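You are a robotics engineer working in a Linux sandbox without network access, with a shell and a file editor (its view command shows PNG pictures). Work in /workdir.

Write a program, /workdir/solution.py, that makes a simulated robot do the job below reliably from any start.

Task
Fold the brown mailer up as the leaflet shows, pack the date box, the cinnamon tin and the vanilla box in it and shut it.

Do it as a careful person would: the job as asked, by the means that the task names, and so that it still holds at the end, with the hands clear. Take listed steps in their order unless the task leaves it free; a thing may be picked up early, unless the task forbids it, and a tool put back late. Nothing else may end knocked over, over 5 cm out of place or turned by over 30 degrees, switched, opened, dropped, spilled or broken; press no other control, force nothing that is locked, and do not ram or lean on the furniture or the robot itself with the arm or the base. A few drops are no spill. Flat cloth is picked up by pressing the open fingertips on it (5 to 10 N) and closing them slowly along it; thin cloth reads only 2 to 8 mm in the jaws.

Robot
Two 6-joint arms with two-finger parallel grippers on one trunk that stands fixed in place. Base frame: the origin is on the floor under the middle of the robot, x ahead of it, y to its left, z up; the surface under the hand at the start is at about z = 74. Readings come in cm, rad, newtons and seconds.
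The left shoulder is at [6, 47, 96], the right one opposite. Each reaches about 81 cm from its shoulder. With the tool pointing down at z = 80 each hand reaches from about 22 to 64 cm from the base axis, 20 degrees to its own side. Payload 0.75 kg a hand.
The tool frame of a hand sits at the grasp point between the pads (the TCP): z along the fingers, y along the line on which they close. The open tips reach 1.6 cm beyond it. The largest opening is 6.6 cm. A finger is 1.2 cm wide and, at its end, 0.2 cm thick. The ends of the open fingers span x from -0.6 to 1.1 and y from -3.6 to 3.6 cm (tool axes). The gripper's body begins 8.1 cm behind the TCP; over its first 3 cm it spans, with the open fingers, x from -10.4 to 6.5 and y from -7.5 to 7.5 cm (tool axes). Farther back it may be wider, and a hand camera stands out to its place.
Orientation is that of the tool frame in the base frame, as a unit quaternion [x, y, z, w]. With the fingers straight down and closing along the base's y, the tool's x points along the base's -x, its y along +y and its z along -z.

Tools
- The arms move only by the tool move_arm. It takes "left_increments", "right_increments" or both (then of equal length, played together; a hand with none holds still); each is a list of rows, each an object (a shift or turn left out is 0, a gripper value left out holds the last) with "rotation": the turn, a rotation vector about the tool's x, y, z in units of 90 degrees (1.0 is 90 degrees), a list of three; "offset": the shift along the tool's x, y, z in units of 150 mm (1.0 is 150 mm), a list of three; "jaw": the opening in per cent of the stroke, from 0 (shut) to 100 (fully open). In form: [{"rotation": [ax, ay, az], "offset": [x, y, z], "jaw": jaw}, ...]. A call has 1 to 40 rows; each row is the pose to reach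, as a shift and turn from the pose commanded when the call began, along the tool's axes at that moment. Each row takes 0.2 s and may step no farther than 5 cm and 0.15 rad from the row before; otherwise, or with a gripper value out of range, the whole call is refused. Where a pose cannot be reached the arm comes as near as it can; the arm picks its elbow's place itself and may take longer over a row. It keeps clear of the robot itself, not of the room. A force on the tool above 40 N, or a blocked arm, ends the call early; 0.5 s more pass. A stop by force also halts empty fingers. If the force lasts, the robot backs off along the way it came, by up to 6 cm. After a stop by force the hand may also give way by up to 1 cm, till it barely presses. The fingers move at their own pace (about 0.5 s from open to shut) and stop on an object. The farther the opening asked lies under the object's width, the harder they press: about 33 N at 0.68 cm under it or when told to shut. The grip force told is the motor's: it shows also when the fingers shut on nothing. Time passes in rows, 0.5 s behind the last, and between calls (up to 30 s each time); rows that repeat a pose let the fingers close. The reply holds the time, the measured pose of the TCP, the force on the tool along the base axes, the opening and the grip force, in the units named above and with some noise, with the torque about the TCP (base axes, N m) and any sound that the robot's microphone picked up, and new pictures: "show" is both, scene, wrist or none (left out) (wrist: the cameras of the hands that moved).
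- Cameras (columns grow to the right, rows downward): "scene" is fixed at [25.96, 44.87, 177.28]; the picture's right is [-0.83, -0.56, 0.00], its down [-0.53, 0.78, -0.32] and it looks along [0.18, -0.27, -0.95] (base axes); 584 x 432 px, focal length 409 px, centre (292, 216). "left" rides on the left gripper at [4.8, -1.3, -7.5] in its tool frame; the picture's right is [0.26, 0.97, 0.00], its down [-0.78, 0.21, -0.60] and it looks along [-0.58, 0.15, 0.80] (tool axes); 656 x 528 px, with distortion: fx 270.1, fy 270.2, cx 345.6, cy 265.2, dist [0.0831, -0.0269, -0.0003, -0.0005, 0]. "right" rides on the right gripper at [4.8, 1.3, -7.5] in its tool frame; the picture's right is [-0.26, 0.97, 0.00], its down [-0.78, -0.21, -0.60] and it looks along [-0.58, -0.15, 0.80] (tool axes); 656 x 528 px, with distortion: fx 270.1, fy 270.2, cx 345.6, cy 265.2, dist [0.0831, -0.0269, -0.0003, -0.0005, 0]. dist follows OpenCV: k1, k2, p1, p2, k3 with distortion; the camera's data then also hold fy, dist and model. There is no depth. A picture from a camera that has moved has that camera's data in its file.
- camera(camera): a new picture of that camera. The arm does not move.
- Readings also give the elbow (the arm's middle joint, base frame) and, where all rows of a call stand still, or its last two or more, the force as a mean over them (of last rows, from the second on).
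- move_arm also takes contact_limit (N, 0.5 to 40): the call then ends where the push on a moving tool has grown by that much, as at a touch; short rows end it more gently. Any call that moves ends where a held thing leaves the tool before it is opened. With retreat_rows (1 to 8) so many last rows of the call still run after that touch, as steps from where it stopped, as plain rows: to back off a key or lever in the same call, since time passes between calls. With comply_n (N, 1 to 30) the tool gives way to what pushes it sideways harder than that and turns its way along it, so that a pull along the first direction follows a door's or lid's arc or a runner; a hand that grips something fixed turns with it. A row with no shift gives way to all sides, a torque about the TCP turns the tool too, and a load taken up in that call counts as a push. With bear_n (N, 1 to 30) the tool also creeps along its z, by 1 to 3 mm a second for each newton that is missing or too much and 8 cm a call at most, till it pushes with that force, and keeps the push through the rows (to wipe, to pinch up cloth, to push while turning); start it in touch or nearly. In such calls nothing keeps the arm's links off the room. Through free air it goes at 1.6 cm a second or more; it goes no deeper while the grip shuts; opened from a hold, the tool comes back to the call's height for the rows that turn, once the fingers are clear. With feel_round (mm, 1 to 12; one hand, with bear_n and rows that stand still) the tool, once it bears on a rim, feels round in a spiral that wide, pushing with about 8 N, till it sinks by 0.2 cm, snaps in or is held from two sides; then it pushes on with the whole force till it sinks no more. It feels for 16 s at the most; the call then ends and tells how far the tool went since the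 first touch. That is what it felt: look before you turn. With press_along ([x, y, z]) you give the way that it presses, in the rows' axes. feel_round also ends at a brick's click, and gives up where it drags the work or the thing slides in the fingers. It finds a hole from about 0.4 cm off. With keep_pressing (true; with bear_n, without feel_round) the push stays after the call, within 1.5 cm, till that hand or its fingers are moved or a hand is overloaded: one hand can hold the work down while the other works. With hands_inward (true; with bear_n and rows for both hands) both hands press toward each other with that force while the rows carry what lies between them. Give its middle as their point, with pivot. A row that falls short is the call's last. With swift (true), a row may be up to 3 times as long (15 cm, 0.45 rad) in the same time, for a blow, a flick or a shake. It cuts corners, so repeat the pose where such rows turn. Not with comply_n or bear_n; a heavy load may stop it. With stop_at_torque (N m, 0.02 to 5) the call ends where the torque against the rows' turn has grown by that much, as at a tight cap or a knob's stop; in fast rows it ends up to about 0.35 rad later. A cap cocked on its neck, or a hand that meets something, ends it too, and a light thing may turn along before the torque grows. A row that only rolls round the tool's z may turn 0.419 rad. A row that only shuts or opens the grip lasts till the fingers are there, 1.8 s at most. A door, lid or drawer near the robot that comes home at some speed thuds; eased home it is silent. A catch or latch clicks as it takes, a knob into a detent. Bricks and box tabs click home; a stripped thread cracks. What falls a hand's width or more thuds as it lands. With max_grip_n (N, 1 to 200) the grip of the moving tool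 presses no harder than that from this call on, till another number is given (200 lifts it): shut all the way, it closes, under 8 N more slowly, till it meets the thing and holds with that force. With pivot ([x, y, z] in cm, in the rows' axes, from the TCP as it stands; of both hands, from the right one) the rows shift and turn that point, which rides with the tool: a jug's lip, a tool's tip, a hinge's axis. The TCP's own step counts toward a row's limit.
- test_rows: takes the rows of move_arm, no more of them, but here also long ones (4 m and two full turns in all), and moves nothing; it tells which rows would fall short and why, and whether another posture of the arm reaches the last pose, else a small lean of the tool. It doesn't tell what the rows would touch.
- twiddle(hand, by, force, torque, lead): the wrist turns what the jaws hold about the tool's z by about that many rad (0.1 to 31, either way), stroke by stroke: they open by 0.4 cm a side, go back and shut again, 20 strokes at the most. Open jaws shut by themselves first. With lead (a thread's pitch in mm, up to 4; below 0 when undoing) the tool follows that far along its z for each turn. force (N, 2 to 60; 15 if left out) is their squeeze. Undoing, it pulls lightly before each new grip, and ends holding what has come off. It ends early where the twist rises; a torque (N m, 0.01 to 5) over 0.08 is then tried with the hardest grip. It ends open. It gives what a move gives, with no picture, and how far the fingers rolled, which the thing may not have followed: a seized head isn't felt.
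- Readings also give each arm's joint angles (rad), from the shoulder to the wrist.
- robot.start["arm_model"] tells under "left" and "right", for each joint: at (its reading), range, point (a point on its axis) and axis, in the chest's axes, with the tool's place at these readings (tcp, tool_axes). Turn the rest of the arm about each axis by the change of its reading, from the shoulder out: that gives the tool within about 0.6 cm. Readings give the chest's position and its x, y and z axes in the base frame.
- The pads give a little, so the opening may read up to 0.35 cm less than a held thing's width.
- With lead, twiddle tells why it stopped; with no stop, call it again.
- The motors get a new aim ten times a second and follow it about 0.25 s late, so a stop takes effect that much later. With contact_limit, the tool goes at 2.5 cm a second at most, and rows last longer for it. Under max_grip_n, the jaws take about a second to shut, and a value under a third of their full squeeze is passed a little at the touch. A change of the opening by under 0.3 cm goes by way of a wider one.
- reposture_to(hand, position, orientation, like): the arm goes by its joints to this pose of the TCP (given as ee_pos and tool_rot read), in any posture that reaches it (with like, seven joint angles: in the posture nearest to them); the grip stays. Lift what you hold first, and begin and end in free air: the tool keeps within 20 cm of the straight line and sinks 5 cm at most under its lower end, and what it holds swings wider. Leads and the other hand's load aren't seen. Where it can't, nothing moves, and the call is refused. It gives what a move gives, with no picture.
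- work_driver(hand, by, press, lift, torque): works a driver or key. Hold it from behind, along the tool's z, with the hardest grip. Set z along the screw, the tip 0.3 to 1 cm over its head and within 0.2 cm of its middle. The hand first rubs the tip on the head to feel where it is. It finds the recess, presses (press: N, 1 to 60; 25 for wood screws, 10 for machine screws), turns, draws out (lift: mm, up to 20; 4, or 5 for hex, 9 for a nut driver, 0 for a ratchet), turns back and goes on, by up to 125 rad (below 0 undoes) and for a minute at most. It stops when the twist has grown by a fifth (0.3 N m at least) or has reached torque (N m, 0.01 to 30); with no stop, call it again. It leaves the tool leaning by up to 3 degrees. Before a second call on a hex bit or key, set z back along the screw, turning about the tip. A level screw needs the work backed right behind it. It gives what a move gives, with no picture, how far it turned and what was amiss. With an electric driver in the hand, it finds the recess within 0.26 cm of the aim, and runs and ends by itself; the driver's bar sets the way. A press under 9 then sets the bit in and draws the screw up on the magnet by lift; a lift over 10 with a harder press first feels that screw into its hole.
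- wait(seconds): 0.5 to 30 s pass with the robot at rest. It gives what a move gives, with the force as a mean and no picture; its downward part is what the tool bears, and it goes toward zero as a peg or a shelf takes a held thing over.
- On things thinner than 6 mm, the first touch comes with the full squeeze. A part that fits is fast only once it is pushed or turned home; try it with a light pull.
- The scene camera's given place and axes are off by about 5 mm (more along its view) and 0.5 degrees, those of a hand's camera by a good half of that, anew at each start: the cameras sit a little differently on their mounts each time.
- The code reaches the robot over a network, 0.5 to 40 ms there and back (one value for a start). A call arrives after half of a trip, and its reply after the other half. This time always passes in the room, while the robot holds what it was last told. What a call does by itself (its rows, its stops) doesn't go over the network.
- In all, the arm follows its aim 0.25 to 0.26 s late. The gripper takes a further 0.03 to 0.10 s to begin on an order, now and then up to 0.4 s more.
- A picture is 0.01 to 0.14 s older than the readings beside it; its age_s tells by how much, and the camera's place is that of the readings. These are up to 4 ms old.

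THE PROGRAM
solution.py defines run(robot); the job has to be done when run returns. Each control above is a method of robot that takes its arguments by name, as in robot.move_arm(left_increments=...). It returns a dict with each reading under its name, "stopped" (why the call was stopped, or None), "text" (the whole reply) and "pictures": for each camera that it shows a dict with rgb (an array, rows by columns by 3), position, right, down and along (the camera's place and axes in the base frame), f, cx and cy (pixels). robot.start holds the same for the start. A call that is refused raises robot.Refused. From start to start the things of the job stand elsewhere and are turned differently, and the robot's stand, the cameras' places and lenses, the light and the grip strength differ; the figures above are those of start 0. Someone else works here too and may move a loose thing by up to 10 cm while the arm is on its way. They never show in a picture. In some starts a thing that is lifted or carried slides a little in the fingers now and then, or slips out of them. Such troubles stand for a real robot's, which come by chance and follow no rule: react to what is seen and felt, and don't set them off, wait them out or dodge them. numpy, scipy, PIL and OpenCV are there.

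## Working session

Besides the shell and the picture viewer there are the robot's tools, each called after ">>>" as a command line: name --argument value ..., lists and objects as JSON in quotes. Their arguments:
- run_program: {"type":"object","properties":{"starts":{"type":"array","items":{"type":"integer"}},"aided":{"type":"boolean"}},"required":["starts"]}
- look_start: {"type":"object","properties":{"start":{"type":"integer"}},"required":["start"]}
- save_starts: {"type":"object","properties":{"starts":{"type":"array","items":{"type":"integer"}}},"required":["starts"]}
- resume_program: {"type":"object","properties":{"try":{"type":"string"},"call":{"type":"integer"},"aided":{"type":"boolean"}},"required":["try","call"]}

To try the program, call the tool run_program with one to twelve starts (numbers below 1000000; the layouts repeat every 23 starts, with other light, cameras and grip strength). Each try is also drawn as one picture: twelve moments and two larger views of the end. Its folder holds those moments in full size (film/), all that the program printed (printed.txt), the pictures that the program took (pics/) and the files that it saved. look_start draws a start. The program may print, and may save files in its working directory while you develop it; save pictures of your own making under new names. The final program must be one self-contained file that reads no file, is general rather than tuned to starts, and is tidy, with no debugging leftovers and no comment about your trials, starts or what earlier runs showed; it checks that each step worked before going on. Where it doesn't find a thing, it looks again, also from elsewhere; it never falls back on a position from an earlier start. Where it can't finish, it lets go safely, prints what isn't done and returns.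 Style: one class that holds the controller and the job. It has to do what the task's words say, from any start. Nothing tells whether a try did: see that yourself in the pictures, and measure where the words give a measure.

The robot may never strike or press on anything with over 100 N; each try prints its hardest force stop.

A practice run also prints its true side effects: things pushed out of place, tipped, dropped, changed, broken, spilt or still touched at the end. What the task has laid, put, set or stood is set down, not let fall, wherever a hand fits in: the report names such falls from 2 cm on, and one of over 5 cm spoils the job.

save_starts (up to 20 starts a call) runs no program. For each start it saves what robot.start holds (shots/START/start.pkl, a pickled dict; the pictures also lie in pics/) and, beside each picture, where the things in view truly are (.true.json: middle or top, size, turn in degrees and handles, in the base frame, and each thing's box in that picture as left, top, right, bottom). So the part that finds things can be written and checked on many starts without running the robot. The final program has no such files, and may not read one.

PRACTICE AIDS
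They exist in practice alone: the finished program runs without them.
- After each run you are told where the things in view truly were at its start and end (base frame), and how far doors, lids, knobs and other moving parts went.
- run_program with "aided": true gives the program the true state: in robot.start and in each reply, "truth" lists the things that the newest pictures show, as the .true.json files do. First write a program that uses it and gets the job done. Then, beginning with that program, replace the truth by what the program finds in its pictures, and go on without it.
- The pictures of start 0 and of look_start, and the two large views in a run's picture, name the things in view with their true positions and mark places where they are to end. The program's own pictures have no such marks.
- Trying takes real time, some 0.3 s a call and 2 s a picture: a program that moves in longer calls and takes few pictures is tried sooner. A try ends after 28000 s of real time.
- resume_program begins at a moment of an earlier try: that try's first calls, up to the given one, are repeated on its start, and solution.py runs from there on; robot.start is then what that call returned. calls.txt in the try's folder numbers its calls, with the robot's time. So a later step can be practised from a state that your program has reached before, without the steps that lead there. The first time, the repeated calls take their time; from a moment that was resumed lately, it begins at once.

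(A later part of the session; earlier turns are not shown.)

```bash
cd /workdir; cat src/p1_arm.py src/p3_way.py
```

```text
class MailerPacker:
    """The controller of the two arms, and the job."""

    def __init__(self, robot):
        self.robot = robot
        self.reply = robot.start
        self.shoulder = {hand: np.array([6.0, -47.0 * SIDE[hand], 96.0]) for hand in HANDS}
        self.zero = {hand: np.zeros(6) for hand in HANDS}
        self.mount = {camera: np.zeros(6) for camera in HANDS + ("scene",)}
        self.aim = {hand: self.joints(hand) for hand in HANDS}
        self.sent = {hand: self.forward(hand, self.aim[hand]) for hand in HANDS}
        self.way = {hand: np.zeros(6) for hand in HANDS}
        self.push = {hand: np.zeros(3) for hand in HANDS}
        self.jaw = {hand: STROKE for hand in HANDS}
        self.tints = None
        self.box = None
        self.folds = {name: 0.0 for name in PANELS}
        self.fixtures = self.clutter = NOTHING
        self.worked = {EAR}
        self.held = {}
        self.stands = {}
        self.locked = []
        self.load = None
        self.goods = {}
        self.packed = []

    # ------------------------------------------------------------------------------------- kinematics

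    def joints(self, hand):
        """The joint angles as they truly are."""
        return np.delete(self.reply[f"{hand}_joint angles"], 2) + self.zero[hand]

    def links(self, hand, q):
        """The tool's pose, and a point on each joint's axis with that axis."""
        sign, shoulder = SIDE[hand], self.shoulder[hand]
        base = about_z(sign * q[0])
        forearm = base @ about_y(q[1] + q[2])
        fork = forearm @ about_z(sign * q[3])
        flange = fork @ about_y(q[4]) @ about_z(sign * q[5])
        elbow = shoulder + base @ about_y(q[1]) @ UPPER_ARM
        wrist = elbow + FOREARM * forearm[:, 2]
        points = np.array([shoulder, shoulder, elbow, wrist, wrist, wrist])
        axes = np.array([sign * UP, base[:, 1], base[:, 1], sign * forearm[:, 2], fork[:, 1], sign * flange[:, 2]])
        return pose(flange, wrist + HAND_LENGTH * flange[:, 2]), points, axes

    def forward(self, hand, q):
        return self.links(hand, q)[0]

    def postures(self, hand, target):
        """The two sets of joint angles that give a pose, one for each way of bending the wrist."""
        sign, upper = SIDE[hand], np.linalg.norm(UPPER_ARM)
        crank = np.arctan2(UPPER_ARM[0], UPPER_ARM[2])
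        x, y, z = wrist = target[:3, 3] - HAND_LENGTH * target[:3, 2] - self.shoulder[hand]
        bend = np.arccos(np.clip((wrist @ wrist - upper ** 2 - FOREARM ** 2) / (2 * upper * FOREARM), -1, 1))
        lean = np.arctan2(np.hypot(x, y), z) - np.arctan2(FOREARM * np.sin(bend), upper + FOREARM * np.cos(bend))
        swing = np.arctan2(y, x)
        rest = (about_z(swing) @ about_y(lean + bend)).T @ target[:3, :3]
        return [np.array([sign * swing, lean - crank, bend + crank, sign * np.arctan2(k * rest[1, 2], k * rest[0, 2]),
                          k * np.arccos(np.clip(rest[2, 2], -1, 1)), sign * np.arctan2(k * rest[2, 1], -k * rest[2, 0])])
                for k in (1, -1)]

    def track(self, hand, q, waypoints, step=2.5, angle=0.1):
        """The joint angles along straight lines through the waypoints, starting from `q`."""
        chain, last = [q], self.forward(hand, q)
        for waypoint in waypoints:
            for target in between(last, waypoint, step, angle):
                changes = [(option - chain[-1] + np.pi) % (2 * np.pi) - np.pi for option in self.postures(hand, target)]
                chain.append(chain[-1] + min(changes, key=lambda change: np.abs(change).sum()))
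            last = waypoint
        return np.array(chain)

    @staticmethod
    def leeway(chain):
        """How far (rad) a track stays from the joints' limits and from a sudden swing of the wrist."""
        swing = np.abs(np.diff(chain, axis=0)).max(initial=0)
        return min((chain - LOW).min(), (HIGH - chain).min(), 0.7 - swing)

    def here(self, hand):
        """The tool's true pose."""
        return self.forward(hand, self.joints(hand))

    def reading(self, hand):
        """The tool's pose as the robot has it."""
        return self.forward(hand, self.joints(hand) - self.zero[hand])

    def aimed(self, hand):
        return self.forward(hand, self.aim[hand])

    # ----------------------------------------------------------------------------------------- motion

    def order(self, hand, q, push):
        """The pose to command so that the soft joints come to `q` and the tool pushes with `push` (N)."""
        frame, points, axes = self.links(hand, q)
        torques = np.cross(axes, place(frame, TIP) - points) @ push / 100
        levers = np.cross(axes, place(frame, (0, 0, -12)) - points) @ -UP
        lag = SAG_PER_LEVER * levers - (FRICTION + FRICTION_PER_LEVER * np.abs(levers)) * self.way[hand]
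        return self.forward(hand, q - self.zero[hand] - lag + torques / STIFFNESS)

    def steer(self, hand, q, moving=True):
        """Notes the way that each joint has been moving, which its friction works against."""
        self.way[hand] = np.clip(self.way[hand] + moving * (q - self.aim[hand]) / 0.002, -1, 1)
        self.aim[hand] = q

    def leg(self, hand, last, waypoint, force, jaw, step):
        """The poses and openings to command on a straight way; the push and the opening change evenly."""
        chain, orders = self.track(hand, self.aim[hand], [waypoint], step), [last]
        for q, part in zip(chain[1:], np.linspace(self.push[hand], force, len(chain))[1:]):
            self.steer(hand, q)
            orders += between(orders[-1], self.order(hand, q, part), max(1.5 * step, 1.5), 0.14)
        openings = np.linspace(self.jaw[hand], jaw, len(orders))
        self.push[hand], self.jaw[hand] = np.array(force, float), float(jaw)
        return list(zip(orders, openings))[1:]

    def drive(self, ways, step=2.5, hold=0, **options):
        """Takes one hand, or both in step, through waypoints, each with a push and an opening."""
        for hand, way in ways.items():
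            chain = self.track(hand, self.aim[hand], [goal[0] for goal in way], step)
            require((chain > LOW - 0.05).all() and (chain < HIGH + 0.04).all(), f"the {hand} hand cannot reach")
        orders = {hand: [(self.sent[hand], self.jaw[hand])] for hand in ways}
        for stage in zip(*ways.values()):
            legs = {hand: self.leg(hand, orders[hand][-1][0], *goal, step) for hand, goal in zip(ways, stage)}
            count = max(map(len, legs.values()))
            for hand, leg in legs.items():
                orders[hand] += [leg[k * len(leg) // count] for k in range(count)]
        self.play({hand: rows[1:] + rows[-1:] * hold for hand, rows in orders.items()}, options)

    def move(self, hand, *waypoints, push=(0, 0, 0), jaw=None, **options):
        jaw = self.jaw[hand] if jaw is None else jaw
        self.drive({hand: [(frame, push, jaw) for frame in waypoints or [self.aimed(hand)]]}, **options)

    def play(self, orders, options):
        """Sends poses and openings as rows. A stop because card has left fingers that only push it does not count."""
        while any(orders.values()):
            rows = {hand: self.rows(self.sent[hand], part[:40]) for hand, part in orders.items()}
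            count = min(map(len, rows.values()))
            self.reply = self.robot.move_arm(**{f"{hand}_increments": part[:count] for hand, part in rows.items()}, **options)
            stop = self.reply["stopped"] or ""
            slip = re.match(r"stopped in row (\d+) \((\w+) hand\): the held thing left", stop)
            if slip and list(orders) == [slip[2]] and slip[2] not in self.held and not self.load:
                pusher, holder, rest = slip[2], OTHER[slip[2]], orders[slip[2]][int(slip[1]) - 1:]
                wanted, self.sent = self.sent[holder], {hand: self.reading(hand) for hand in HANDS}
                self.play({holder: [(frame, self.jaw[holder]) for frame in between(self.sent[holder], wanted)]}, {})
                orders = {pusher: [(frame, rest[0][1]) for frame in between(self.sent[pusher], rest[0][0])] + rest[1:]}
            elif stop or "out of reach" in self.reply["text"]:
                self.resume(HANDS if stop else orders)
                require(not stop, stop)
                return
            else:
                self.sent.update({hand: part[count - 1][0] for hand, part in orders.items()})
                orders = {hand: part[count:] for hand, part in orders.items()}

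    @staticmethod
    def rows(start, orders):
        """The rows of one call, which ends before its turn comes near half a circle."""
        rows = []
        for frame, opening in orders:
            row = np.linalg.inv(start) @ frame
            spin = Rotation.from_matrix(row[:3, :3]).as_rotvec() / (np.pi / 2)
            rows.append({"offset": (row[:3, 3] / 15).tolist(), "rotation": spin.tolist(),
                         "jaw": float(np.clip(100 * opening / STROKE, 0, 100))})
            if np.linalg.norm(spin) > 1.6:
                break
        return rows

    def resume(self, hands):
        """After a stop the robot takes the poses that it reads as its commands."""
        for hand in hands:
            self.aim[hand], self.sent[hand], self.push[hand] = self.joints(hand), self.reading(hand), np.zeros(3)

    def swing(self, hand, goal):
        """Goes to these joint angles by turning all joints evenly."""
        for q in np.linspace(self.aim[hand], goal, int(np.abs(goal - self.aim[hand]).max() / 1.0) + 2)[1:]:
            before = self.aim[hand], self.way[hand]
            self.steer(hand, q)
            target = self.order(hand, q, np.zeros(3))
            try:
                self.reply = self.robot.reposture_to(
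                    hand=hand, position=target[:3, 3].tolist(), like=np.insert(q, 2, 0).tolist(),
                    orientation=Rotation.from_matrix(target[:3, :3]).as_quat().tolist())
            except self.robot.Refused:
                self.aim[hand], self.way[hand] = before
                raise
            self.sent[hand] = target
            if self.reply["stopped"]:
                self.resume(HANDS)
                raise RuntimeError(f"the {hand} arm was stopped on its way")

    # ------------------------------------------------------------------------------------ keeping clear

    def arm_points(self, hand, q, jaw):
        """The fingers, the rest of the hand and the arm's links, as balls."""
        frame, joints, _ = self.links(hand, q)
        fingers, palm = (place(frame, np.vstack([half, half * (1, -1, 1)]))
                         for half in (FINGER[0] + (0, jaw / 2, 0), np.vstack([part[0] for part in PALM])))
        links = np.vstack([np.linspace(joints[3], joints[2], 8), np.linspace(joints[2], joints[0], 8)])
        return balls(fingers), balls(palm), balls(links, ARM_RADIUS)

    def panel(self, name, state={}):
        """Where a panel of the blank's drawing is. A state may name other folds and another place of the box."""
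        return state.get("box", self.box) @ panel_frames({**self.folds, **state})[name]

    def card_points(self, state={}, names=PANELS):
        """Points all over these panels of the mailer."""
        if self.box is None or not names:
            return NOTHING
        box, frames = state.get("box", self.box), panel_frames({**self.folds, **state})
        return balls(np.vstack([place(box @ frames[name], PANEL_POINTS[name]) for name in names]), CARD / 2)

    def assume(self, state):
        self.box = state.get("box", self.box)
        self.folds = {name: state.get(name, angle) for name, angle in self.folds.items()}

    @contextlib.contextmanager
    def imagining(self, state):
        before = dict(self.folds, box=self.box)
        self.assume(state)
        try:
            yield
        finally:
            self.assume(before)

    def surroundings(self, hand):
        """All that a hand must keep off besides the mailer."""
        other = OTHER[hand]
        return np.vstack([self.clutter, *self.arm_points(other, self.aim[other], self.jaw[other])])

    def clearance(self, hand, q, jaw, things, touched=NOTHING):
        """How near (cm) the arm comes to the table, the stand and things; the fingers may meet `touched`."""
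        frame = self.forward(hand, q)

        def gap(others, solids, inner):
            local = (others[:, :3] - frame[:3, 3]) @ frame[:3, :3]
            near = np.abs(local + (0, 0, 10)).max(1) < 22
            local = local[near]
            local[:, 1] = np.abs(local[:, 1]) - inner
            return min(((planes[:, :3] @ local.T + planes[:, 3:]).max(0) - others[near, 3]).min(initial=9)
                       for _, planes in solids)

        fingers, palm, links = self.arm_points(hand, q, jaw)
        body = balls(self.shoulder[hand] - np.outer((0, 5, 10), UP), BODY_RADIUS)
        everything = np.vstack([things, touched])
        parts = np.vstack([fingers, palm, links[:12]])
        stand = np.hypot(np.maximum(parts[:, 0] - STAND_FRONT, 0), np.maximum(parts[:, 2] - STAND_TOP, 0))
        tall = everything[everything[:, 2] + everything[:, 3] > links[:, 2].min() - 9]
        arm = cdist(links[:, :3], tall[:, :3]) - tall[:, 3] - ARM_RADIUS
        return min(gap(things, [FINGER], jaw / 2), gap(everything, PALM, 0), 5 * gap(body, PALM, 0), arm.min(initial=9),
                   (stand - parts[:, 3]).min() - 0.5, palm[:, 2].min() - TABLE, links[:, 2].min() - ARM_RADIUS - TABLE,
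                   fingers[:, 2].min() - TABLE + 3 * (len(touched) > 0))

    def travel(self, hand, goal):
        """Takes the arm to these joint angles by a way that is clear."""
        things, start = np.vstack([self.surroundings(hand), self.card_points()]), self.aim[hand]

        def room(q):
            gap = self.clearance(hand, q, self.jaw[hand], things)
            if hand == "right" and self.load:
                points = place(self.forward(hand, q) @ self.load["in hand"], good_points(self.load["name"]))
                gap = min(gap, (cdist(points, things[:, :3]) - things[:, 3]).min() - 0.5, points[:, 2].min() - TABLE)
            return gap

        def clear(a, b):
            for q in np.linspace(a, b, int(np.abs(b - a).max() / 0.05) + 2):
                margins = [end + 4 * np.abs(q - at).max() for end, at in zip(ends, (start, goal))]
                if room(q) < min(2.5, *margins):
                    return False
            return True

        ends = [room(q) - 0.3 for q in (start, goal)]
        raised = [[q - (0, lift, 0, 0, 0, 0) for q in (start, goal)] for lift in (0.15, 0.3, 0.5, 0.8)]
        routes = [[]] + [route for pair in raised for route in (pair[:1], pair[1:], pair)]
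        chance = np.random.default_rng(0)
        routes += [[np.clip(q + chance.normal(0, (0.25, 0.25, 0.3, 0.5, 0.5, 0.5)), LOW + 0.1, HIGH - 0.1)
                    for q in raised[k % 4]] for k in range(300)]
        for route in routes:
            stops = [self.aim[hand], *route, goal]
            if all(q[1] > -0.85 for q in route) and all(clear(a, b) for a, b in zip(stops, stops[1:])):
                with contextlib.suppress(self.robot.Refused):
                    for q in stops[1:]:
                        self.swing(hand, q)
                    return
        raise RuntimeError(f"the {hand} arm has no clear way")

    def card_gap(self, state):
        """How near (cm) the mailer comes to the stand and to the goods on their board."""
        points = self.card_points(state)[:, :3]
        stand = np.hypot(np.maximum(points[:, 0] - STAND_FRONT, 0),
                         np.maximum(np.maximum(points[:, 2] - STAND_TOP, STAND_BOTTOM - points[:, 2]), 0))
        return min(stand.min(), cKDTree(points).query(self.clutter[:, :3], distance_upper_bound=9)[0].min(initial=9))

    def vetted(self, hand, plans, things=None, margin=0.8):
        """Those plans that the arm can follow clear of everything, each with its joint angles. A plan has steps:
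        a tool pose, an opening and the mailer's state. It names the panels that the fingers touch, and may say
        that it goes on from given joint angles, and which poses must be in reach later."""
        things = self.surroundings(hand) if things is None else things
        for plan in plans:
            path, jaws, states = zip(*plan["steps"])
            touch = plan.get("touch", ())
            rest = plan.get("avoid", [name for name in PANELS if name not in touch])
            if "from" in plan:
                chains = [self.track(hand, plan["from"], path, 99, 9)[1:]]
            else:
                chains = [self.track(hand, q, path[1:], 99, 9) for q in self.postures(hand, path[0])
                          if self.leeway(q[None]) > 0.03]
            chains = [chain for chain in chains if self.leeway(chain) > 0.03
                      and self.leeway(self.track(hand, chain[-1], plan.get("later", ()), 5, 0.25)) > 0.03]
            chains.sort(key=lambda chain: 0.02 * np.abs(chain[0] - self.aim[hand]).sum() - min(self.leeway(chain), 0.3))
            for chain in chains:
                if all(self.clearance(hand, q, jaw, np.vstack([things, self.card_points(state, rest)]),
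                                      self.card_points(state, touch)) > margin
                       for q, jaw, state in list(zip(chain, jaws, states))[::-1]):
                    yield dict(plan, chain=chain, path=path)
                    break

    def feasible(self, hand, plans, margin):
        """The first plan that the arm could follow with the other arm out of the way, or None."""
        return next(self.vetted(hand, plans, self.clutter, margin), None)

    def approach(self, hand, plans, things=None):
        """Goes to the start of the first plan that the arm can follow, and returns it."""
        for plan in self.vetted(hand, plans, things):
            self.travel(hand, plan["chain"][0])
            return plan
        raise RuntimeError(f"the {hand} hand cannot get to its work")

    @staticmethod
    def stay_at(frame):
        return {"steps": [(frame, STROKE, {})]}

    def follow(self, hand, steps, **options):
        self.follow_all({hand: steps}, **options)

    def follow_all(self, plans, **options):
        """Takes one hand or both through steps of their plans."""
        self.worked.update(name for steps in plans.values() for _, _, state in steps for name in state)
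        self.drive({hand: [(frame, state.get("push", np.zeros(3)), jaw) for frame, jaw, state in steps]
                    for hand, steps in plans.items()}, **options)
        for steps in plans.values():
            self.assume(steps[-1][2])

    def bearing(self, hand, point):
        """The heading (degrees) from the shoulder to a point."""
        x, y, _ = point - self.shoulder[hand]
        return np.degrees(np.arctan2(y, x))

    def park(self, hand):
        """Takes the hand aside, out of the scene camera's view of the work."""
        self.approach(hand, [self.stay_at(tool((32, -60 * SIDE[hand], TABLE + 26), -25 * SIDE[hand], 5))])

    # ------------------------------------------------------------------------------------ calibration

    def viewpoints(self, hand, target, roll, tilt, height):
        """Tool poses from which the hand's camera looks at a point on the table, or as near it as it can."""
        axis = np.array([-0.58, -0.15 * SIDE[hand], 0.8])
        home = unit((self.shoulder[hand] - target) * (1, 1, 0))
        for back in (0, 5, 10, 15, 20, -6, -12):
            for swerve in (0, 25, -25):
                frame = tool(target + back * home + height * UP, self.bearing(hand, target) + swerve, tilt, roll)
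                eye, sight = place(frame, (4.8, 0, -7.5)), frame[:3, :3] @ axis
                seen = eye + sight * (eye[2] - TABLE) / max(-sight[2], 0.6)
                yield self.stay_at(shift((target + back * home - seen) * (1, 1, 0)) @ frame)

    def calibrate(self):
        """Learns where hands and cameras truly are from pictures of the flat blank."""
        stations = ((0, 0, 16, 4), (75, 20, 12, 8), (0, 25, 12, 14), (-75, 35, 10, 0), (-70, 0, 16, 12),
                    (0, -15, 12, -3), (90, 45, 12, 2))
        for hand in HANDS:
            self.move(hand, jaw=STROKE)
            self.park(hand)
        sightings, fingers = [self.find_blank()], []
        for hand in HANDS:
            views = []
            for roll, tilt, height, v in stations:
                try:
                    self.approach(hand, self.viewpoints(hand, place(self.box, (0, v, 0)), roll, tilt, height))
                except RuntimeError:
                    continue
                views.append(self.look(hand))
                yaw = footing(self.box)[2]
                frame = self.search_blank(views[-1], self.box[:2, 3], 8, yaw + np.radians(np.arange(-12, 13, 2)))
                match = self.fit_blank(views[-1], frame, np.array([1, 1, 1, 0.05, 0.05, 0.05]))[1]
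                if len(match[0]) > 60:
                    sightings.append((views[-1], match))
            require(len(views) > 2, f"the {hand} hand cannot get over the blank")
            fingers.append((views[0], self.match_fingers(views)))
            self.park(hand)
        before = self.box
        sightings.append(self.find_blank())
        require(np.abs(place(self.box, PANEL_POINTS["lid"]) - place(before, PANEL_POINTS["lid"])).max() < 0.5, "the blank has been moved")
        require(self.adjust(sightings, fingers) < 1.2, "the cameras do not agree")
        self.find_fixtures(self.posed(sightings[-1][0]))
        self.find_goods()
```

```bash
cd /workdir; cat src/p4_track.py; cat dev/harness.py dev/build.py dev/job.py dev/e33.py
```

```text
    # ------------------------------------------------------------------------------ following the folding

    @staticmethod
    def colours(view):
        """Hue (higher for card than for wood), warmth and brightness of a picture."""
        red, green, blue = np.moveaxis(view["log"], -1, 0)
        return 0.7 * (green - blue) - (red - green), red - blue, green

    def learn_tints(self, view):
        """Notes the colours of the flat blank and of the table around it."""
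        points, normals = self.blank_edges()
        card, wood = (np.median([sample(image, project(view, place(self.box, points + out * normals)))
                                 for image in self.colours(view)], axis=1) for out in (-1.2, 1.5))
        self.tints = (*card, max(card[0] - wood[0], 0.04))

    def cues(self, view):
        """Two images of double size: how much each pixel is like card, and like an edge. Both are 0 on the arms."""
        (hue, warmth, light), (card_hue, card_warmth, card_light, contrast) = self.colours(view), self.tints
        grey = (warmth < card_warmth - 0.22) & (light < card_light) | (light < card_light - 1.5)
        free = 1 - cv2.dilate(grey.astype(np.float32), cv2.getStructuringElement(cv2.MORPH_ELLIPSE, (5, 5)))
        card = np.minimum.reduce([1.2 + 2 * (hue - card_hue) / contrast, 3 - np.abs(warmth - card_warmth - 0.1) / 0.12,
                                  3 - (hue - card_hue) / 0.05])
        shade = np.log(cv2.GaussianBlur(view["rgb"].astype(np.float32).mean(2), (0, 0), 0.5) + 4)
        steepness = np.log(np.hypot(*np.gradient(shade)) + 0.015)
        edge = cv2.GaussianBlur(steepness, (0, 0), 0.8) - cv2.GaussianBlur(steepness, (0, 0), 3.0)
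        return [cv2.resize(image * free, None, fx=2, fy=2) for image in (np.clip(card, -1, 1), edge)]

    @staticmethod
    def drawing(view, box, folds):
        """The mailer in a picture of double size, with 1 on its faces and 2 on its edges, and where that part lies."""
        frames = panel_frames(folds)
        shapes = [place(box @ frames[name], corners) for name, corners in PANEL_CORNERS.items()]
        shapes.sort(key=lambda shape: shape[:, 2].min() + shape[:, 2].max())
        pixels = 2 * project(view, np.vstack(shapes)) + 0.5
        size = 2 * np.array(view["rgb"].shape[1::-1])
        low, high = np.clip(pixels.min(0) - 3, 0, size - 1).astype(int), np.clip(pixels.max(0) + 4, 1, size).astype(int)
        canvas = np.zeros((high - low)[::-1], np.uint8)
        for outline in np.split(np.int32(16 * (pixels - low) + 0.5), np.cumsum([len(shape) for shape in shapes])[:-1]):
            cv2.fillConvexPoly(canvas, outline, 1, shift=4)
            cv2.polylines(canvas, [outline], True, 2, 2, shift=4)
        return canvas, np.s_[low[1]:high[1], low[0]:high[0]]

    def likeness(self, view, cues, box, folds):
        canvas, part = self.drawing(view, box, folds)
        return 0.25 * cues[0][part][canvas > 0].sum() + cues[1][part][canvas == 2].sum()

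    def fit_mailer(self, view, creases=(), aloft=False):
        """The mailer's state as a view has it. The named creases may stand at any angle, and a loose back wall may
        have given a little. A mailer that no hand holds may have been moved; one that is aloft may be tilted."""
        cues = self.cues(view)
        names = [name for name in PANELS if name in creases or name == "back" and not (self.lies_flat(name) or self.fixed(name))]
        start = self.box if aloft else on_table(*footing(self.box))
        if not self.held:
            changes = itertools.product(range(-12, 13, 3), range(-12, 13, 3), np.radians(range(-24, 25, 12)))
            start = max((on_table(*footing(start) + change) for change in changes),
                        key=lambda box: self.likeness(view, (cues[0], cues[1] / 4), box, self.folds))
        usual = np.array([0, 0, 0, 0, 0] + [self.folds[name] for name in names])
        spread = np.array([1, 1, 4, 8 * aloft, 4 * aloft] + [6 if name in creases else 2 for name in names])

        def state(values):
            box = shift((*values[:2], 0)) @ start @ turn(UP, values[2]) @ nudge(np.r_[0, 0, 0, np.radians(values[3:5]), 0])
            box = shift((TABLE - place(box, PANEL_CORNERS["floor"] * (1, 1, 0))[:, 2].min()) * UP) @ box
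            return box, {**self.folds, **dict(zip(names, values[5:]))}

        def corners(values):
            box, frames = state(values)[0], panel_frames(state(values)[1])
            return project(view, np.vstack([place(box @ frames[name], PANEL_CORNERS[name]) for name in PANELS])).ravel()

        def best_of(trials, blur):
            blurred = cues[0], edges[blur]
            return max(trials, key=lambda trial: self.likeness(view, blurred, *state(trial))
                       - 12 * np.log1p(((trial - usual) / (spread + 1e-9)) ** 2).sum())

        rounds = ((5, 6), (3, 3), (1.5, 1.5), (0.7, 0.7), (0.1, 0.3))
        edges = {blur: cv2.GaussianBlur(cues[1], (0, 0), blur) * (1 + blur / 3) for blur, _ in rounds}
        values, units = usual, np.diag(spread)[spread > 0]
        for blur, step in rounds:
            for name in creases if 0.5 < blur < 5 else ():
                chosen = np.arange(len(usual)) == 5 + names.index(name)
                angles = np.arange(*crease_range(name), 3.0)
                values = best_of([values, *(np.where(chosen, angle, values) for angle in angles)], blur)
            effects = np.array([corners(values + 0.01 * way) - corners(values) for way in units]) / 0.01
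            evened = np.linalg.inv(effects @ effects.T + 8 * np.eye(len(units)))
            for mix in np.vstack([np.eye(len(units)), evened / np.diag(evened)[:, None]]):
                stride = min(step / np.abs(mix @ effects).max(), 1) * mix @ units
                values = best_of(values + np.outer((0, 1, -1, 2, -2), stride), blur)
        box, folds = state(values)
        canvas, part = self.drawing(view, box, folds)
        require((cues[0][part][canvas > 0] > 0).mean() > 0.3, "the mailer is not to be seen")
        return dict(folds, box=box)

    def fixed(self, name):
        """Whether locked walls hold a crease."""
        if name in ("floor", "front", "back"):
            return name == "floor" or len(self.locked) == 2
        return name.split()[0] in self.locked and not name.endswith("wing")

    def observe(self, *creases, aloft=False):
        """Looks how the mailer stands. A pinched panel is mostly hidden, but it lies between the pads."""
        self.assume(self.fit_mailer(self.look("scene"), creases, aloft))
        for hand, name in self.held.items():
            if not self.fixed(name):
                *closing, normal = self.panel(name)[:3, :3].T @ self.here(hand)[:3, 1]
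                self.folds[name] -= np.degrees(np.arctan(np.dot(closing, PANELS[name][2]) / normal))

    def observe_lid(self):
        """Looks how the lid and its flap stand. From behind, a lower lid looks much like a mailer that stands
        farther off, so each distance is tried in turn."""
        view = self.look("scene")
        cues, seen = self.cues(view), self.fit_mailer(view, ("lid", "flap"))

        def score(state):
            return self.likeness(view, cues, state["box"], state)

        def best_at(offset):
            state = dict(seen, box=seen["box"] @ shift((0, offset, 0)))
            for lid, flap in ((3, -3), (0, 4), (1, -1), (0, 1)):
                state = max((dict(state, lid=np.clip(state["lid"] + k * lid, -4, 92),
                                  flap=np.clip(state["flap"] + k * flap, 0, 115)) for k in range(-7, 8)), key=score)
            return state

        self.assume(max(map(best_at, np.arange(-3, 3.1, 0.2)), key=score))

    def flap_sticks_out(self):
        """Whether the tuck flap is to be seen beyond the lid's edge; one that is tucked in is hidden under it."""
        view = self.look("scene")
        cues = self.cues(view)
        return max(range(110, 10, -5), key=lambda angle: self.likeness(view, cues, self.box, dict(self.folds, flap=angle))) < 80

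    # ---------------------------------------------------------------------------------------- the goods

    @staticmethod
    def patches(view, image, height, low=(15, -58), high=(67, 45), cell=0.15):
        """The outlines (x, y) of the patches where an image is positive, laid on a plane at this height."""
        x, y = np.meshgrid(*(np.arange(a, b, cell) for a, b in zip(low, high)))
        mask = np.uint8(sample(image, project(view, np.stack([x, y, np.full_like(x, height)], -1))) > 0)
        mask = cv2.morphologyEx(mask, cv2.MORPH_CLOSE, np.ones((3, 3)))
        mask = cv2.morphologyEx(mask, cv2.MORPH_OPEN, np.ones((2, 2)))
        return [np.float32(outline[:, 0] * cell + low) for outline in cv2.findContours(mask, cv2.RETR_EXTERNAL, cv2.CHAIN_APPROX_NONE)[0]]

    def whiteness(self, view):
        """An image that is positive where a view is white."""
        _, warmth, light = self.colours(view)
        return np.minimum(self.tints[1] - 0.15 - warmth, light - self.tints[2] + 0.15)

    @staticmethod
    def good_colour(view, name):
        """An image that is positive where a view has a good's colour: orange, red or purple."""
        red, green, blue = np.moveaxis(view["log"], -1, 0)
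        redness, yellowness, lit = red - green, green - blue, view["log"].max(2) - np.percentile(red, 95)
        return np.minimum.reduce({
            "date box": [redness - 0.28 - np.maximum(np.abs(redness - yellowness) - 0.15, 0), lit + 0.9],
            "cinnamon tin": [redness - 0.1 - 1.5 * np.abs(yellowness - 0.03), lit + 1.6],
            "vanilla box": [redness + 0.05, -yellowness - 0.1, lit + 2.0]}[name])

    def find_good(self, view, name, foot):
        """The pose of a good that stands at this height and is wholly in view, or None."""
        colour, (length, width, height) = self.good_colour(view, name), GOODS[name]
        for least in (0, 0.05, 0.1, 0.16):
            for outline in sorted(self.patches(view, colour - least, foot + height / 2), key=cv2.contourArea)[:-9:-1]:
                middle, sides, angle = cv2.minAreaRect(outline)
                if (-0.8 < max(sides) - length < 2 and -0.6 < min(sides) - width < 2
                        and cv2.contourArea(cv2.convexHull(outline)) > 0.85 * np.prod(sides)):
                    return shift((foot - TABLE) * UP) @ on_table(*middle, np.radians(angle + 90 * (sides[1] > sides[0])))
        return None

    def fit_good(self, name, frame, spread):
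        """Refines a good's pose, by about these shifts and turns, in a picture from the right hand.
        Returns it, or None if the good isn't there."""
        view = self.look("right")
        mask = np.uint8(self.good_colour(view, name) > 0.12)
        outlines = cv2.findContours(cv2.morphologyEx(mask, cv2.MORPH_OPEN, np.ones((3, 3))), cv2.RETR_EXTERNAL, cv2.CHAIN_APPROX_SIMPLE)[0]
        cue = np.where(view["rgb"].max(2) < 45, 0, -1).astype(np.float32)
        for outline in outlines:
            if cv2.contourArea(outline) > 150:
                cv2.fillConvexPoly(cue, cv2.convexHull(outline), 1)

        def covered(trial):
            outline = cv2.convexHull(np.int32(project(view, place(trial, good_points(name))) / 2))
            return cue[::2, ::2][cv2.fillConvexPoly(np.zeros_like(mask[::2, ::2]), outline, 1) > 0]

        ways = np.diag(spread)[np.array(spread) > 0]
        ways = [*ways, *(a + sign * b for a, b in itertools.combinations(ways, 2) for sign in (1, -1))]
        for step, way in itertools.product((1, 0.5, 0.5, 0.25, 0.12), ways):
            frame = max((frame @ nudge(k * step * way) for k in (0, 1, -1)), key=lambda trial: covered(trial).sum())
        seen = covered(frame)
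        return frame if (seen > 0).sum() > max(3 * (seen < 0).sum(), 200) else None

    def find_goods(self):
        """Finds the white board and the goods that are still to be packed, on it or beside it."""
        view = self.look("scene")
        patches = self.patches(view, self.whiteness(view), TABLE + BOARD)
        require(patches, "the goods' board is not to be seen")
        board = cv2.boxPoints(cv2.minAreaRect(max(patches, key=cv2.contourArea)))
        self.goods = {}
        for name, foot in itertools.product(GOODS, (TABLE + BOARD, TABLE)):
            spot = None if name in self.packed or name in self.goods else self.find_good(view, name, foot)
            if spot is not None and (cv2.pointPolygonTest(board, tuple(spot[:2, 3]), False) > 0) == (foot > TABLE):
                self.goods[name] = spot
        rim = np.vstack([np.c_[board, np.zeros(4)], along_edges([*board, board[0]], 2)[0]])
        points = [np.linspace(rim, rim.mean(0), 6).reshape(-1, 3) + (TABLE + BOARD) * UP, rim + (TABLE + 0.15) * UP]
        points += [place(spot, good_points(name)) for name, spot in self.goods.items()]
        self.clutter = np.vstack([balls(np.vstack(points)), self.fixtures])

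    def find_fixtures(self, view):
        """Finds the white things that stand beyond the blank and to its left, such as a basket and the leaflet."""
        outlines = self.patches(view, self.whiteness(view), TABLE + BASKET, (44, 20), (76, 68), 0.3)
        rims = [outline[::7] for outline in outlines if cv2.arcLength(outline, True) > 25]
        self.fixtures = np.array([(*spot, TABLE + BASKET - depth, 2.0) for rim in rims for spot in rim
                                  for depth in (0, 3, 6)]).reshape(-1, 4)


# ======== development harness (not part of the final program) ========
import sys, pickle, base64, zlib, time, traceback
np.set_printoptions(precision=1, suppress=True, linewidth=200)
def short(n): return n.replace('brown mailer ','').replace('right ','R').replace('left ','L').replace(' wall','').replace('wall ','').replace('lid wing','wing').replace('tuck ','').replace(' ','')
def yaw_of(T): return np.degrees(np.arctan2(T[1,0],T[0,0]))
def where(B): return '(%.1f %.1f %.0f)'%(*B[:2,3],yaw_of(B))
LOG=[]
NAMES={'front wall':'front','back wall':'back','lid':'lid','tuck flap':'flap',**{f'{d} {a}':f'{d} {b}' for d in HANDS for a,b in (('front ear','front ear'),('back ear','back ear'),('outer wall','outer'),('wall top','top'),('inner wall','inner'),('lid wing','wing'))}}
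MID={'floor':(0,0),'front':(0,-9.78),'back':(0,9.82),'lid':(0,19.45),'flap':(0,28.8),**{f'{d} {a}':(SIDE[d]*u,v) for d in HANDS for a,u,v in (('outer',14,0),('top',17.98,0),('inner',21.91,0),('front ear',12.76,-9.68),('back ear',12.76,9.68),('wing',11.9,19.48))}}
def log(*a):
    with open('log.txt','a') as f: print(*a,file=f)
class Spy:
    def __init__(s,robot,n=0): s.r=robot; s.n=n; s.start=robot.start; s.Refused=robot.Refused; s.truth={}; s.new={}; s.sounds=[]
    def __getattr__(s,name):
        if name.startswith('__'): raise AttributeError(name)
        def f(**kw):
            r=getattr(s.r,name)(**kw); s.n+=1
            if r.get('truth'): s.new={t['name']:t for t in r['truth']}; s.truth.update(s.new)
            if r.get('stopped'): log('   [%d] STOPPED'%s.n,r['stopped'])
            for l in r['text'].split('\n'):
                if 'sound' in l.lower() or 'heard' in l or 'click' in l or 'thud' in l or 'out of reach' in l: log('   [%d]'%s.n,l[:150])
            return r
        return f
class Dev(MailerPacker):
    def play(s,orders,options):
        r=MailerPacker.play(s,orders,options)
        if not r:
            for h in orders: LOG.append((s.robot.n,h,s.sent[h],s.joints(h)-s.zero[h],np.r_[s.reply[h+'_wrist_force'],s.reply[h+'_wrist_torque']],s.way[h].copy(),s.push[h].copy(),s.aim[h]-s.zero[h],s.reply[h+'_width']))
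        return r
    def note(s,h,tag,tip=TIP): s.rep(h,tag,tip)
    def true_state(s):
        T={('floor' if n=='brown mailer' else NAMES.get(n[13:])):t for n,t in s.robot.new.items() if n.startswith('brown mailer')}; T.pop(None,None)
        if len(T)<3: return None
        folds=dict(s.folds,**{n:t['now'] for n,t in T.items() if 'now' in t}); F=panel_frames(folds)
        def known(n): return n in ('floor',None) or (n in T and known(PANELS[n][0]))
        ns=[n for n in T]; W=np.array([1 if known(n) else 0.15 for n in ns])[:,None]
        P=np.array([place(F[n],(*MID[n],0.15)) for n in ns]); Q=np.array([T[n]['centre'] for n in ns])+(0,0,0.04)
        B0=np.linalg.inv(s.fix)@s.box if hasattr(s,'fix') else s.box
        x=least_squares(lambda x:np.r_[(W*(place(B0@nudge(x),P)-Q)).ravel(),0.01*x[:3],0.1*x[3:]],np.zeros(6)).x
        return B0@nudge(x),folds
    def look(s,camera):
        v=MailerPacker.look(s,camera); s._tag=sys._getframe(2).f_code.co_name
        if s.box is not None: s.keep(v,s._tag)
        return v
    def fit_mailer(s,view,creases=(),aloft=False):
        s._ask=(creases,aloft); s.keep(view,s._tag); s._ask=None; B0,F0=s.box,dict(s.folds)
        st=MailerPacker.fit_mailer(s,view,creases,aloft); D=np.linalg.inv(B0)@st['box']
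        def off(D): return '%s %s'%(D[:3,3].round(1)+0,np.degrees(Rotation.from_matrix(D[:3,:3]).as_rotvec()).round()+0)
        o='   [%d] %s %s moved %s '%(s.robot.n,s._tag,where(st['box']),off(D))+' '.join('%s=%.0f'%(short(n),st[n]) for n in PANELS if n in creases or abs(st[n]-F0[n])>4)
        with s.imagining(st):
            t=s.true_state()
            if t:
                if not hasattr(s,'fix'): s.fix=s.box@np.linalg.inv(t[0])
                D=np.linalg.inv(s.fix@t[0])@s.box; e=' '.join('%s %.0f not %.0f'%(short(n),t[1][n],st[n]) for n in PANELS if abs(t[1][n]-st[n])>4.5 and n not in s.locked)
                if e or np.abs(D[:2,3]).max()>0.25 or np.abs(D[:3,:3]-np.eye(3)).max()>0.03: o+='  ERR %s %s'%(off(D),e)
        log(o); return st
    def observe_lid(s):
        MailerPacker.observe_lid(s); t=s.true_state(); T={n:s.robot.new.get('brown mailer '+k,{}).get('now') for n,k in (('lid','lid'),('flap','tuck flap'))}
        log('   [%d] lid scan %s lid=%.0f flap=%.0f'%(s.robot.n,where(s.box),s.folds['lid'],s.folds['flap']),T,(np.linalg.inv(s.fix@t[0])@s.box)[:2,3] if t else '')
    def ck(s,name):
        d={k:v for k,v in s.__dict__.items() if k not in ('robot','sightings','reply') and not k.startswith('_')}
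        d['reply']={k:v for k,v in s.reply.items() if k not in ('pictures','arm_model','truth')}
        pickle.dump((s.robot.n,d),open('ck_%s.pkl'%name,'wb')); log('== ck',name,'call',s.robot.n,'t=%.0f'%s.reply['clock'])
    def keep(s,v,tag=''):
        pickle.dump(dict(view={k:x for k,x in v.items() if k!='log'},box=s.box,folds=dict(s.folds),truth=dict(s.robot.truth),new=list(s.robot.new),aim={h:s.joints(h) for h in HANDS},jaw=dict(s.jaw),tag=tag,ask=getattr(s,'_ask',None),held=dict(s.held),fix=getattr(s,'fix',None),zero=dict(s.zero),mount=dict(s.mount),locked=list(s.locked),tints=getattr(s,'tints',None),clutter=s.clutter,goods=dict(s.goods),packed=list(s.packed)),open('v%03d.pkl'%s.robot.n,'wb'))
    def rep(s,h,tag='',tip=TIP):
        B=np.linalg.inv(s.box); a=place(B@s.here(h),tip); b=place(B@s.aimed(h),tip)
        log('   [%d]'%s.robot.n,tag,h[0],'tip',a,'err',a-b,'F',B[:3,:3]@np.array(s.reply[h+'_wrist_force']),'w',s.reply[h+'_width'])
def run(robot):
    if CK:
        n,d=pickle.loads(zlib.decompress(base64.b64decode(CK))); m=Dev.__new__(Dev); m.__dict__.update(d); m.robot=Spy(robot,n)
    else: m=Dev(Spy(robot))
    try: experiment(m)
    except SystemError as e: print(e)
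    except Exception: print(''.join(traceback.format_exc().splitlines(True)[-7:]))
    pickle.dump(LOG,open('log.pkl','wb'))
def _report(s,goal,trouble):
    tb=traceback.extract_tb(trouble.__traceback__); w='>'.join(t.name for t in tb[1:] if t.name not in ('require','<lambda>','play','drive','move','follow','follow_all'))
    o='!! [%d] t=%.0f %s: %s (%s)'%(s.robot.n,s.reply['clock'],goal,str(trouble)[:90],w); log(o); print(o); s.ck('f%d'%s.robot.n); s._fails=getattr(s,'_fails',0)+1
    if s._fails>=MAXFAIL: raise SystemError('enough')
def _reached(s,k):
    s.done=k+1
    if k==0: s.observe()
    s.ck('s%d'%s.done)
    if s.done>=UPTO: raise SystemError('up to here')
Dev.report=_report; Dev.reached=_reached; MAXFAIL=5; UPTO=99
def _peek(s,tag='',cams=('scene',)):
    T={}; C={}
    for c in cams:
        s.look(c); T.update({NAMES.get(n[13:]):x['now'] for n,x in s.robot.new.items() if 'now' in x and n.startswith('brown mailer')})
        C.update({NAMES.get(n[13:],'floor'):x['centre'] for n,x in s.robot.new.items() if n.startswith('brown mailer')})
    B=np.linalg.inv(s.box)@s.fix
    o='   [%d] t=%.1f peek %s '%(s.robot.n,s.reply['clock'],tag)+' '.join('%s=%.0f'%(short(n),a) for n,a in T.items() if abs(a)>2 and not (s.fixed(n) and n not in('front','back')))
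    log(o+' '+' '.join('%s%s'%(n,place(B,C[n])) for n in ('floor','lid','flap') if n in C))
Dev.peek=_peek
import sys,glob,pickle,base64,zlib,os
# usage: build.py experiment.py [checkpoint.pkl]   |   build.py final
os.chdir('/workdir')
src=''.join(open(f).read() for f in sorted(glob.glob('src/p[0-8]*.py')))
if sys.argv[1]=='final': out=src+open('src/p9_run.py').read()
else:
    ck=''
    if len(sys.argv)>2:
        b=open(sys.argv[2],'rb').read(); ck=base64.b64encode(zlib.compress(b)).decode(); print('resume: try',os.path.dirname(sys.argv[2]),'call',pickle.loads(b)[0])
    out=src+open('dev/harness.py').read()+open(sys.argv[1]).read()+'\nCK=%r\n'%ck
compile(out,'solution.py','exec'); open('solution.py','w').write(out)
def experiment(m): m.job(getattr(m,'done',0))
def experiment(m):
    s=m
    s.crease_flap()
    pushing, tucking = list(s.lid_plans(s.closing_states()[4:])), list(s.tuck_plans())
    lid = s.begin("left", pushing, 0.3)
    s.move("left", lid[0][0], step=1.0)
    flap = s.begin("right", tucking, 0.1)
    s.follow("right", flap[:2], step=1.0, hold=1)
    s.follow("right", flap[2:6], step=0.8, hold=1)
    s.follow("left", lid[1:2], step=0.8, hold=1)
    for a,b in ((0,6),(6,7)):
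        s.follow_all({"left": lid[2:11][a:b], "right": flap[6:][a:b]}, step=0.6, hold=1)
        s.rep('left','%.0f %.0f'%(s.folds['lid'],s.folds['flap'])); s.rep('right'); s.peek('',('scene','right'))
    s.robot.wait(seconds=3)
    s.recover(); s.peek('',('scene',)); s.ck('again')
    s.job(9); s.peek('')
MAXFAIL=1
```

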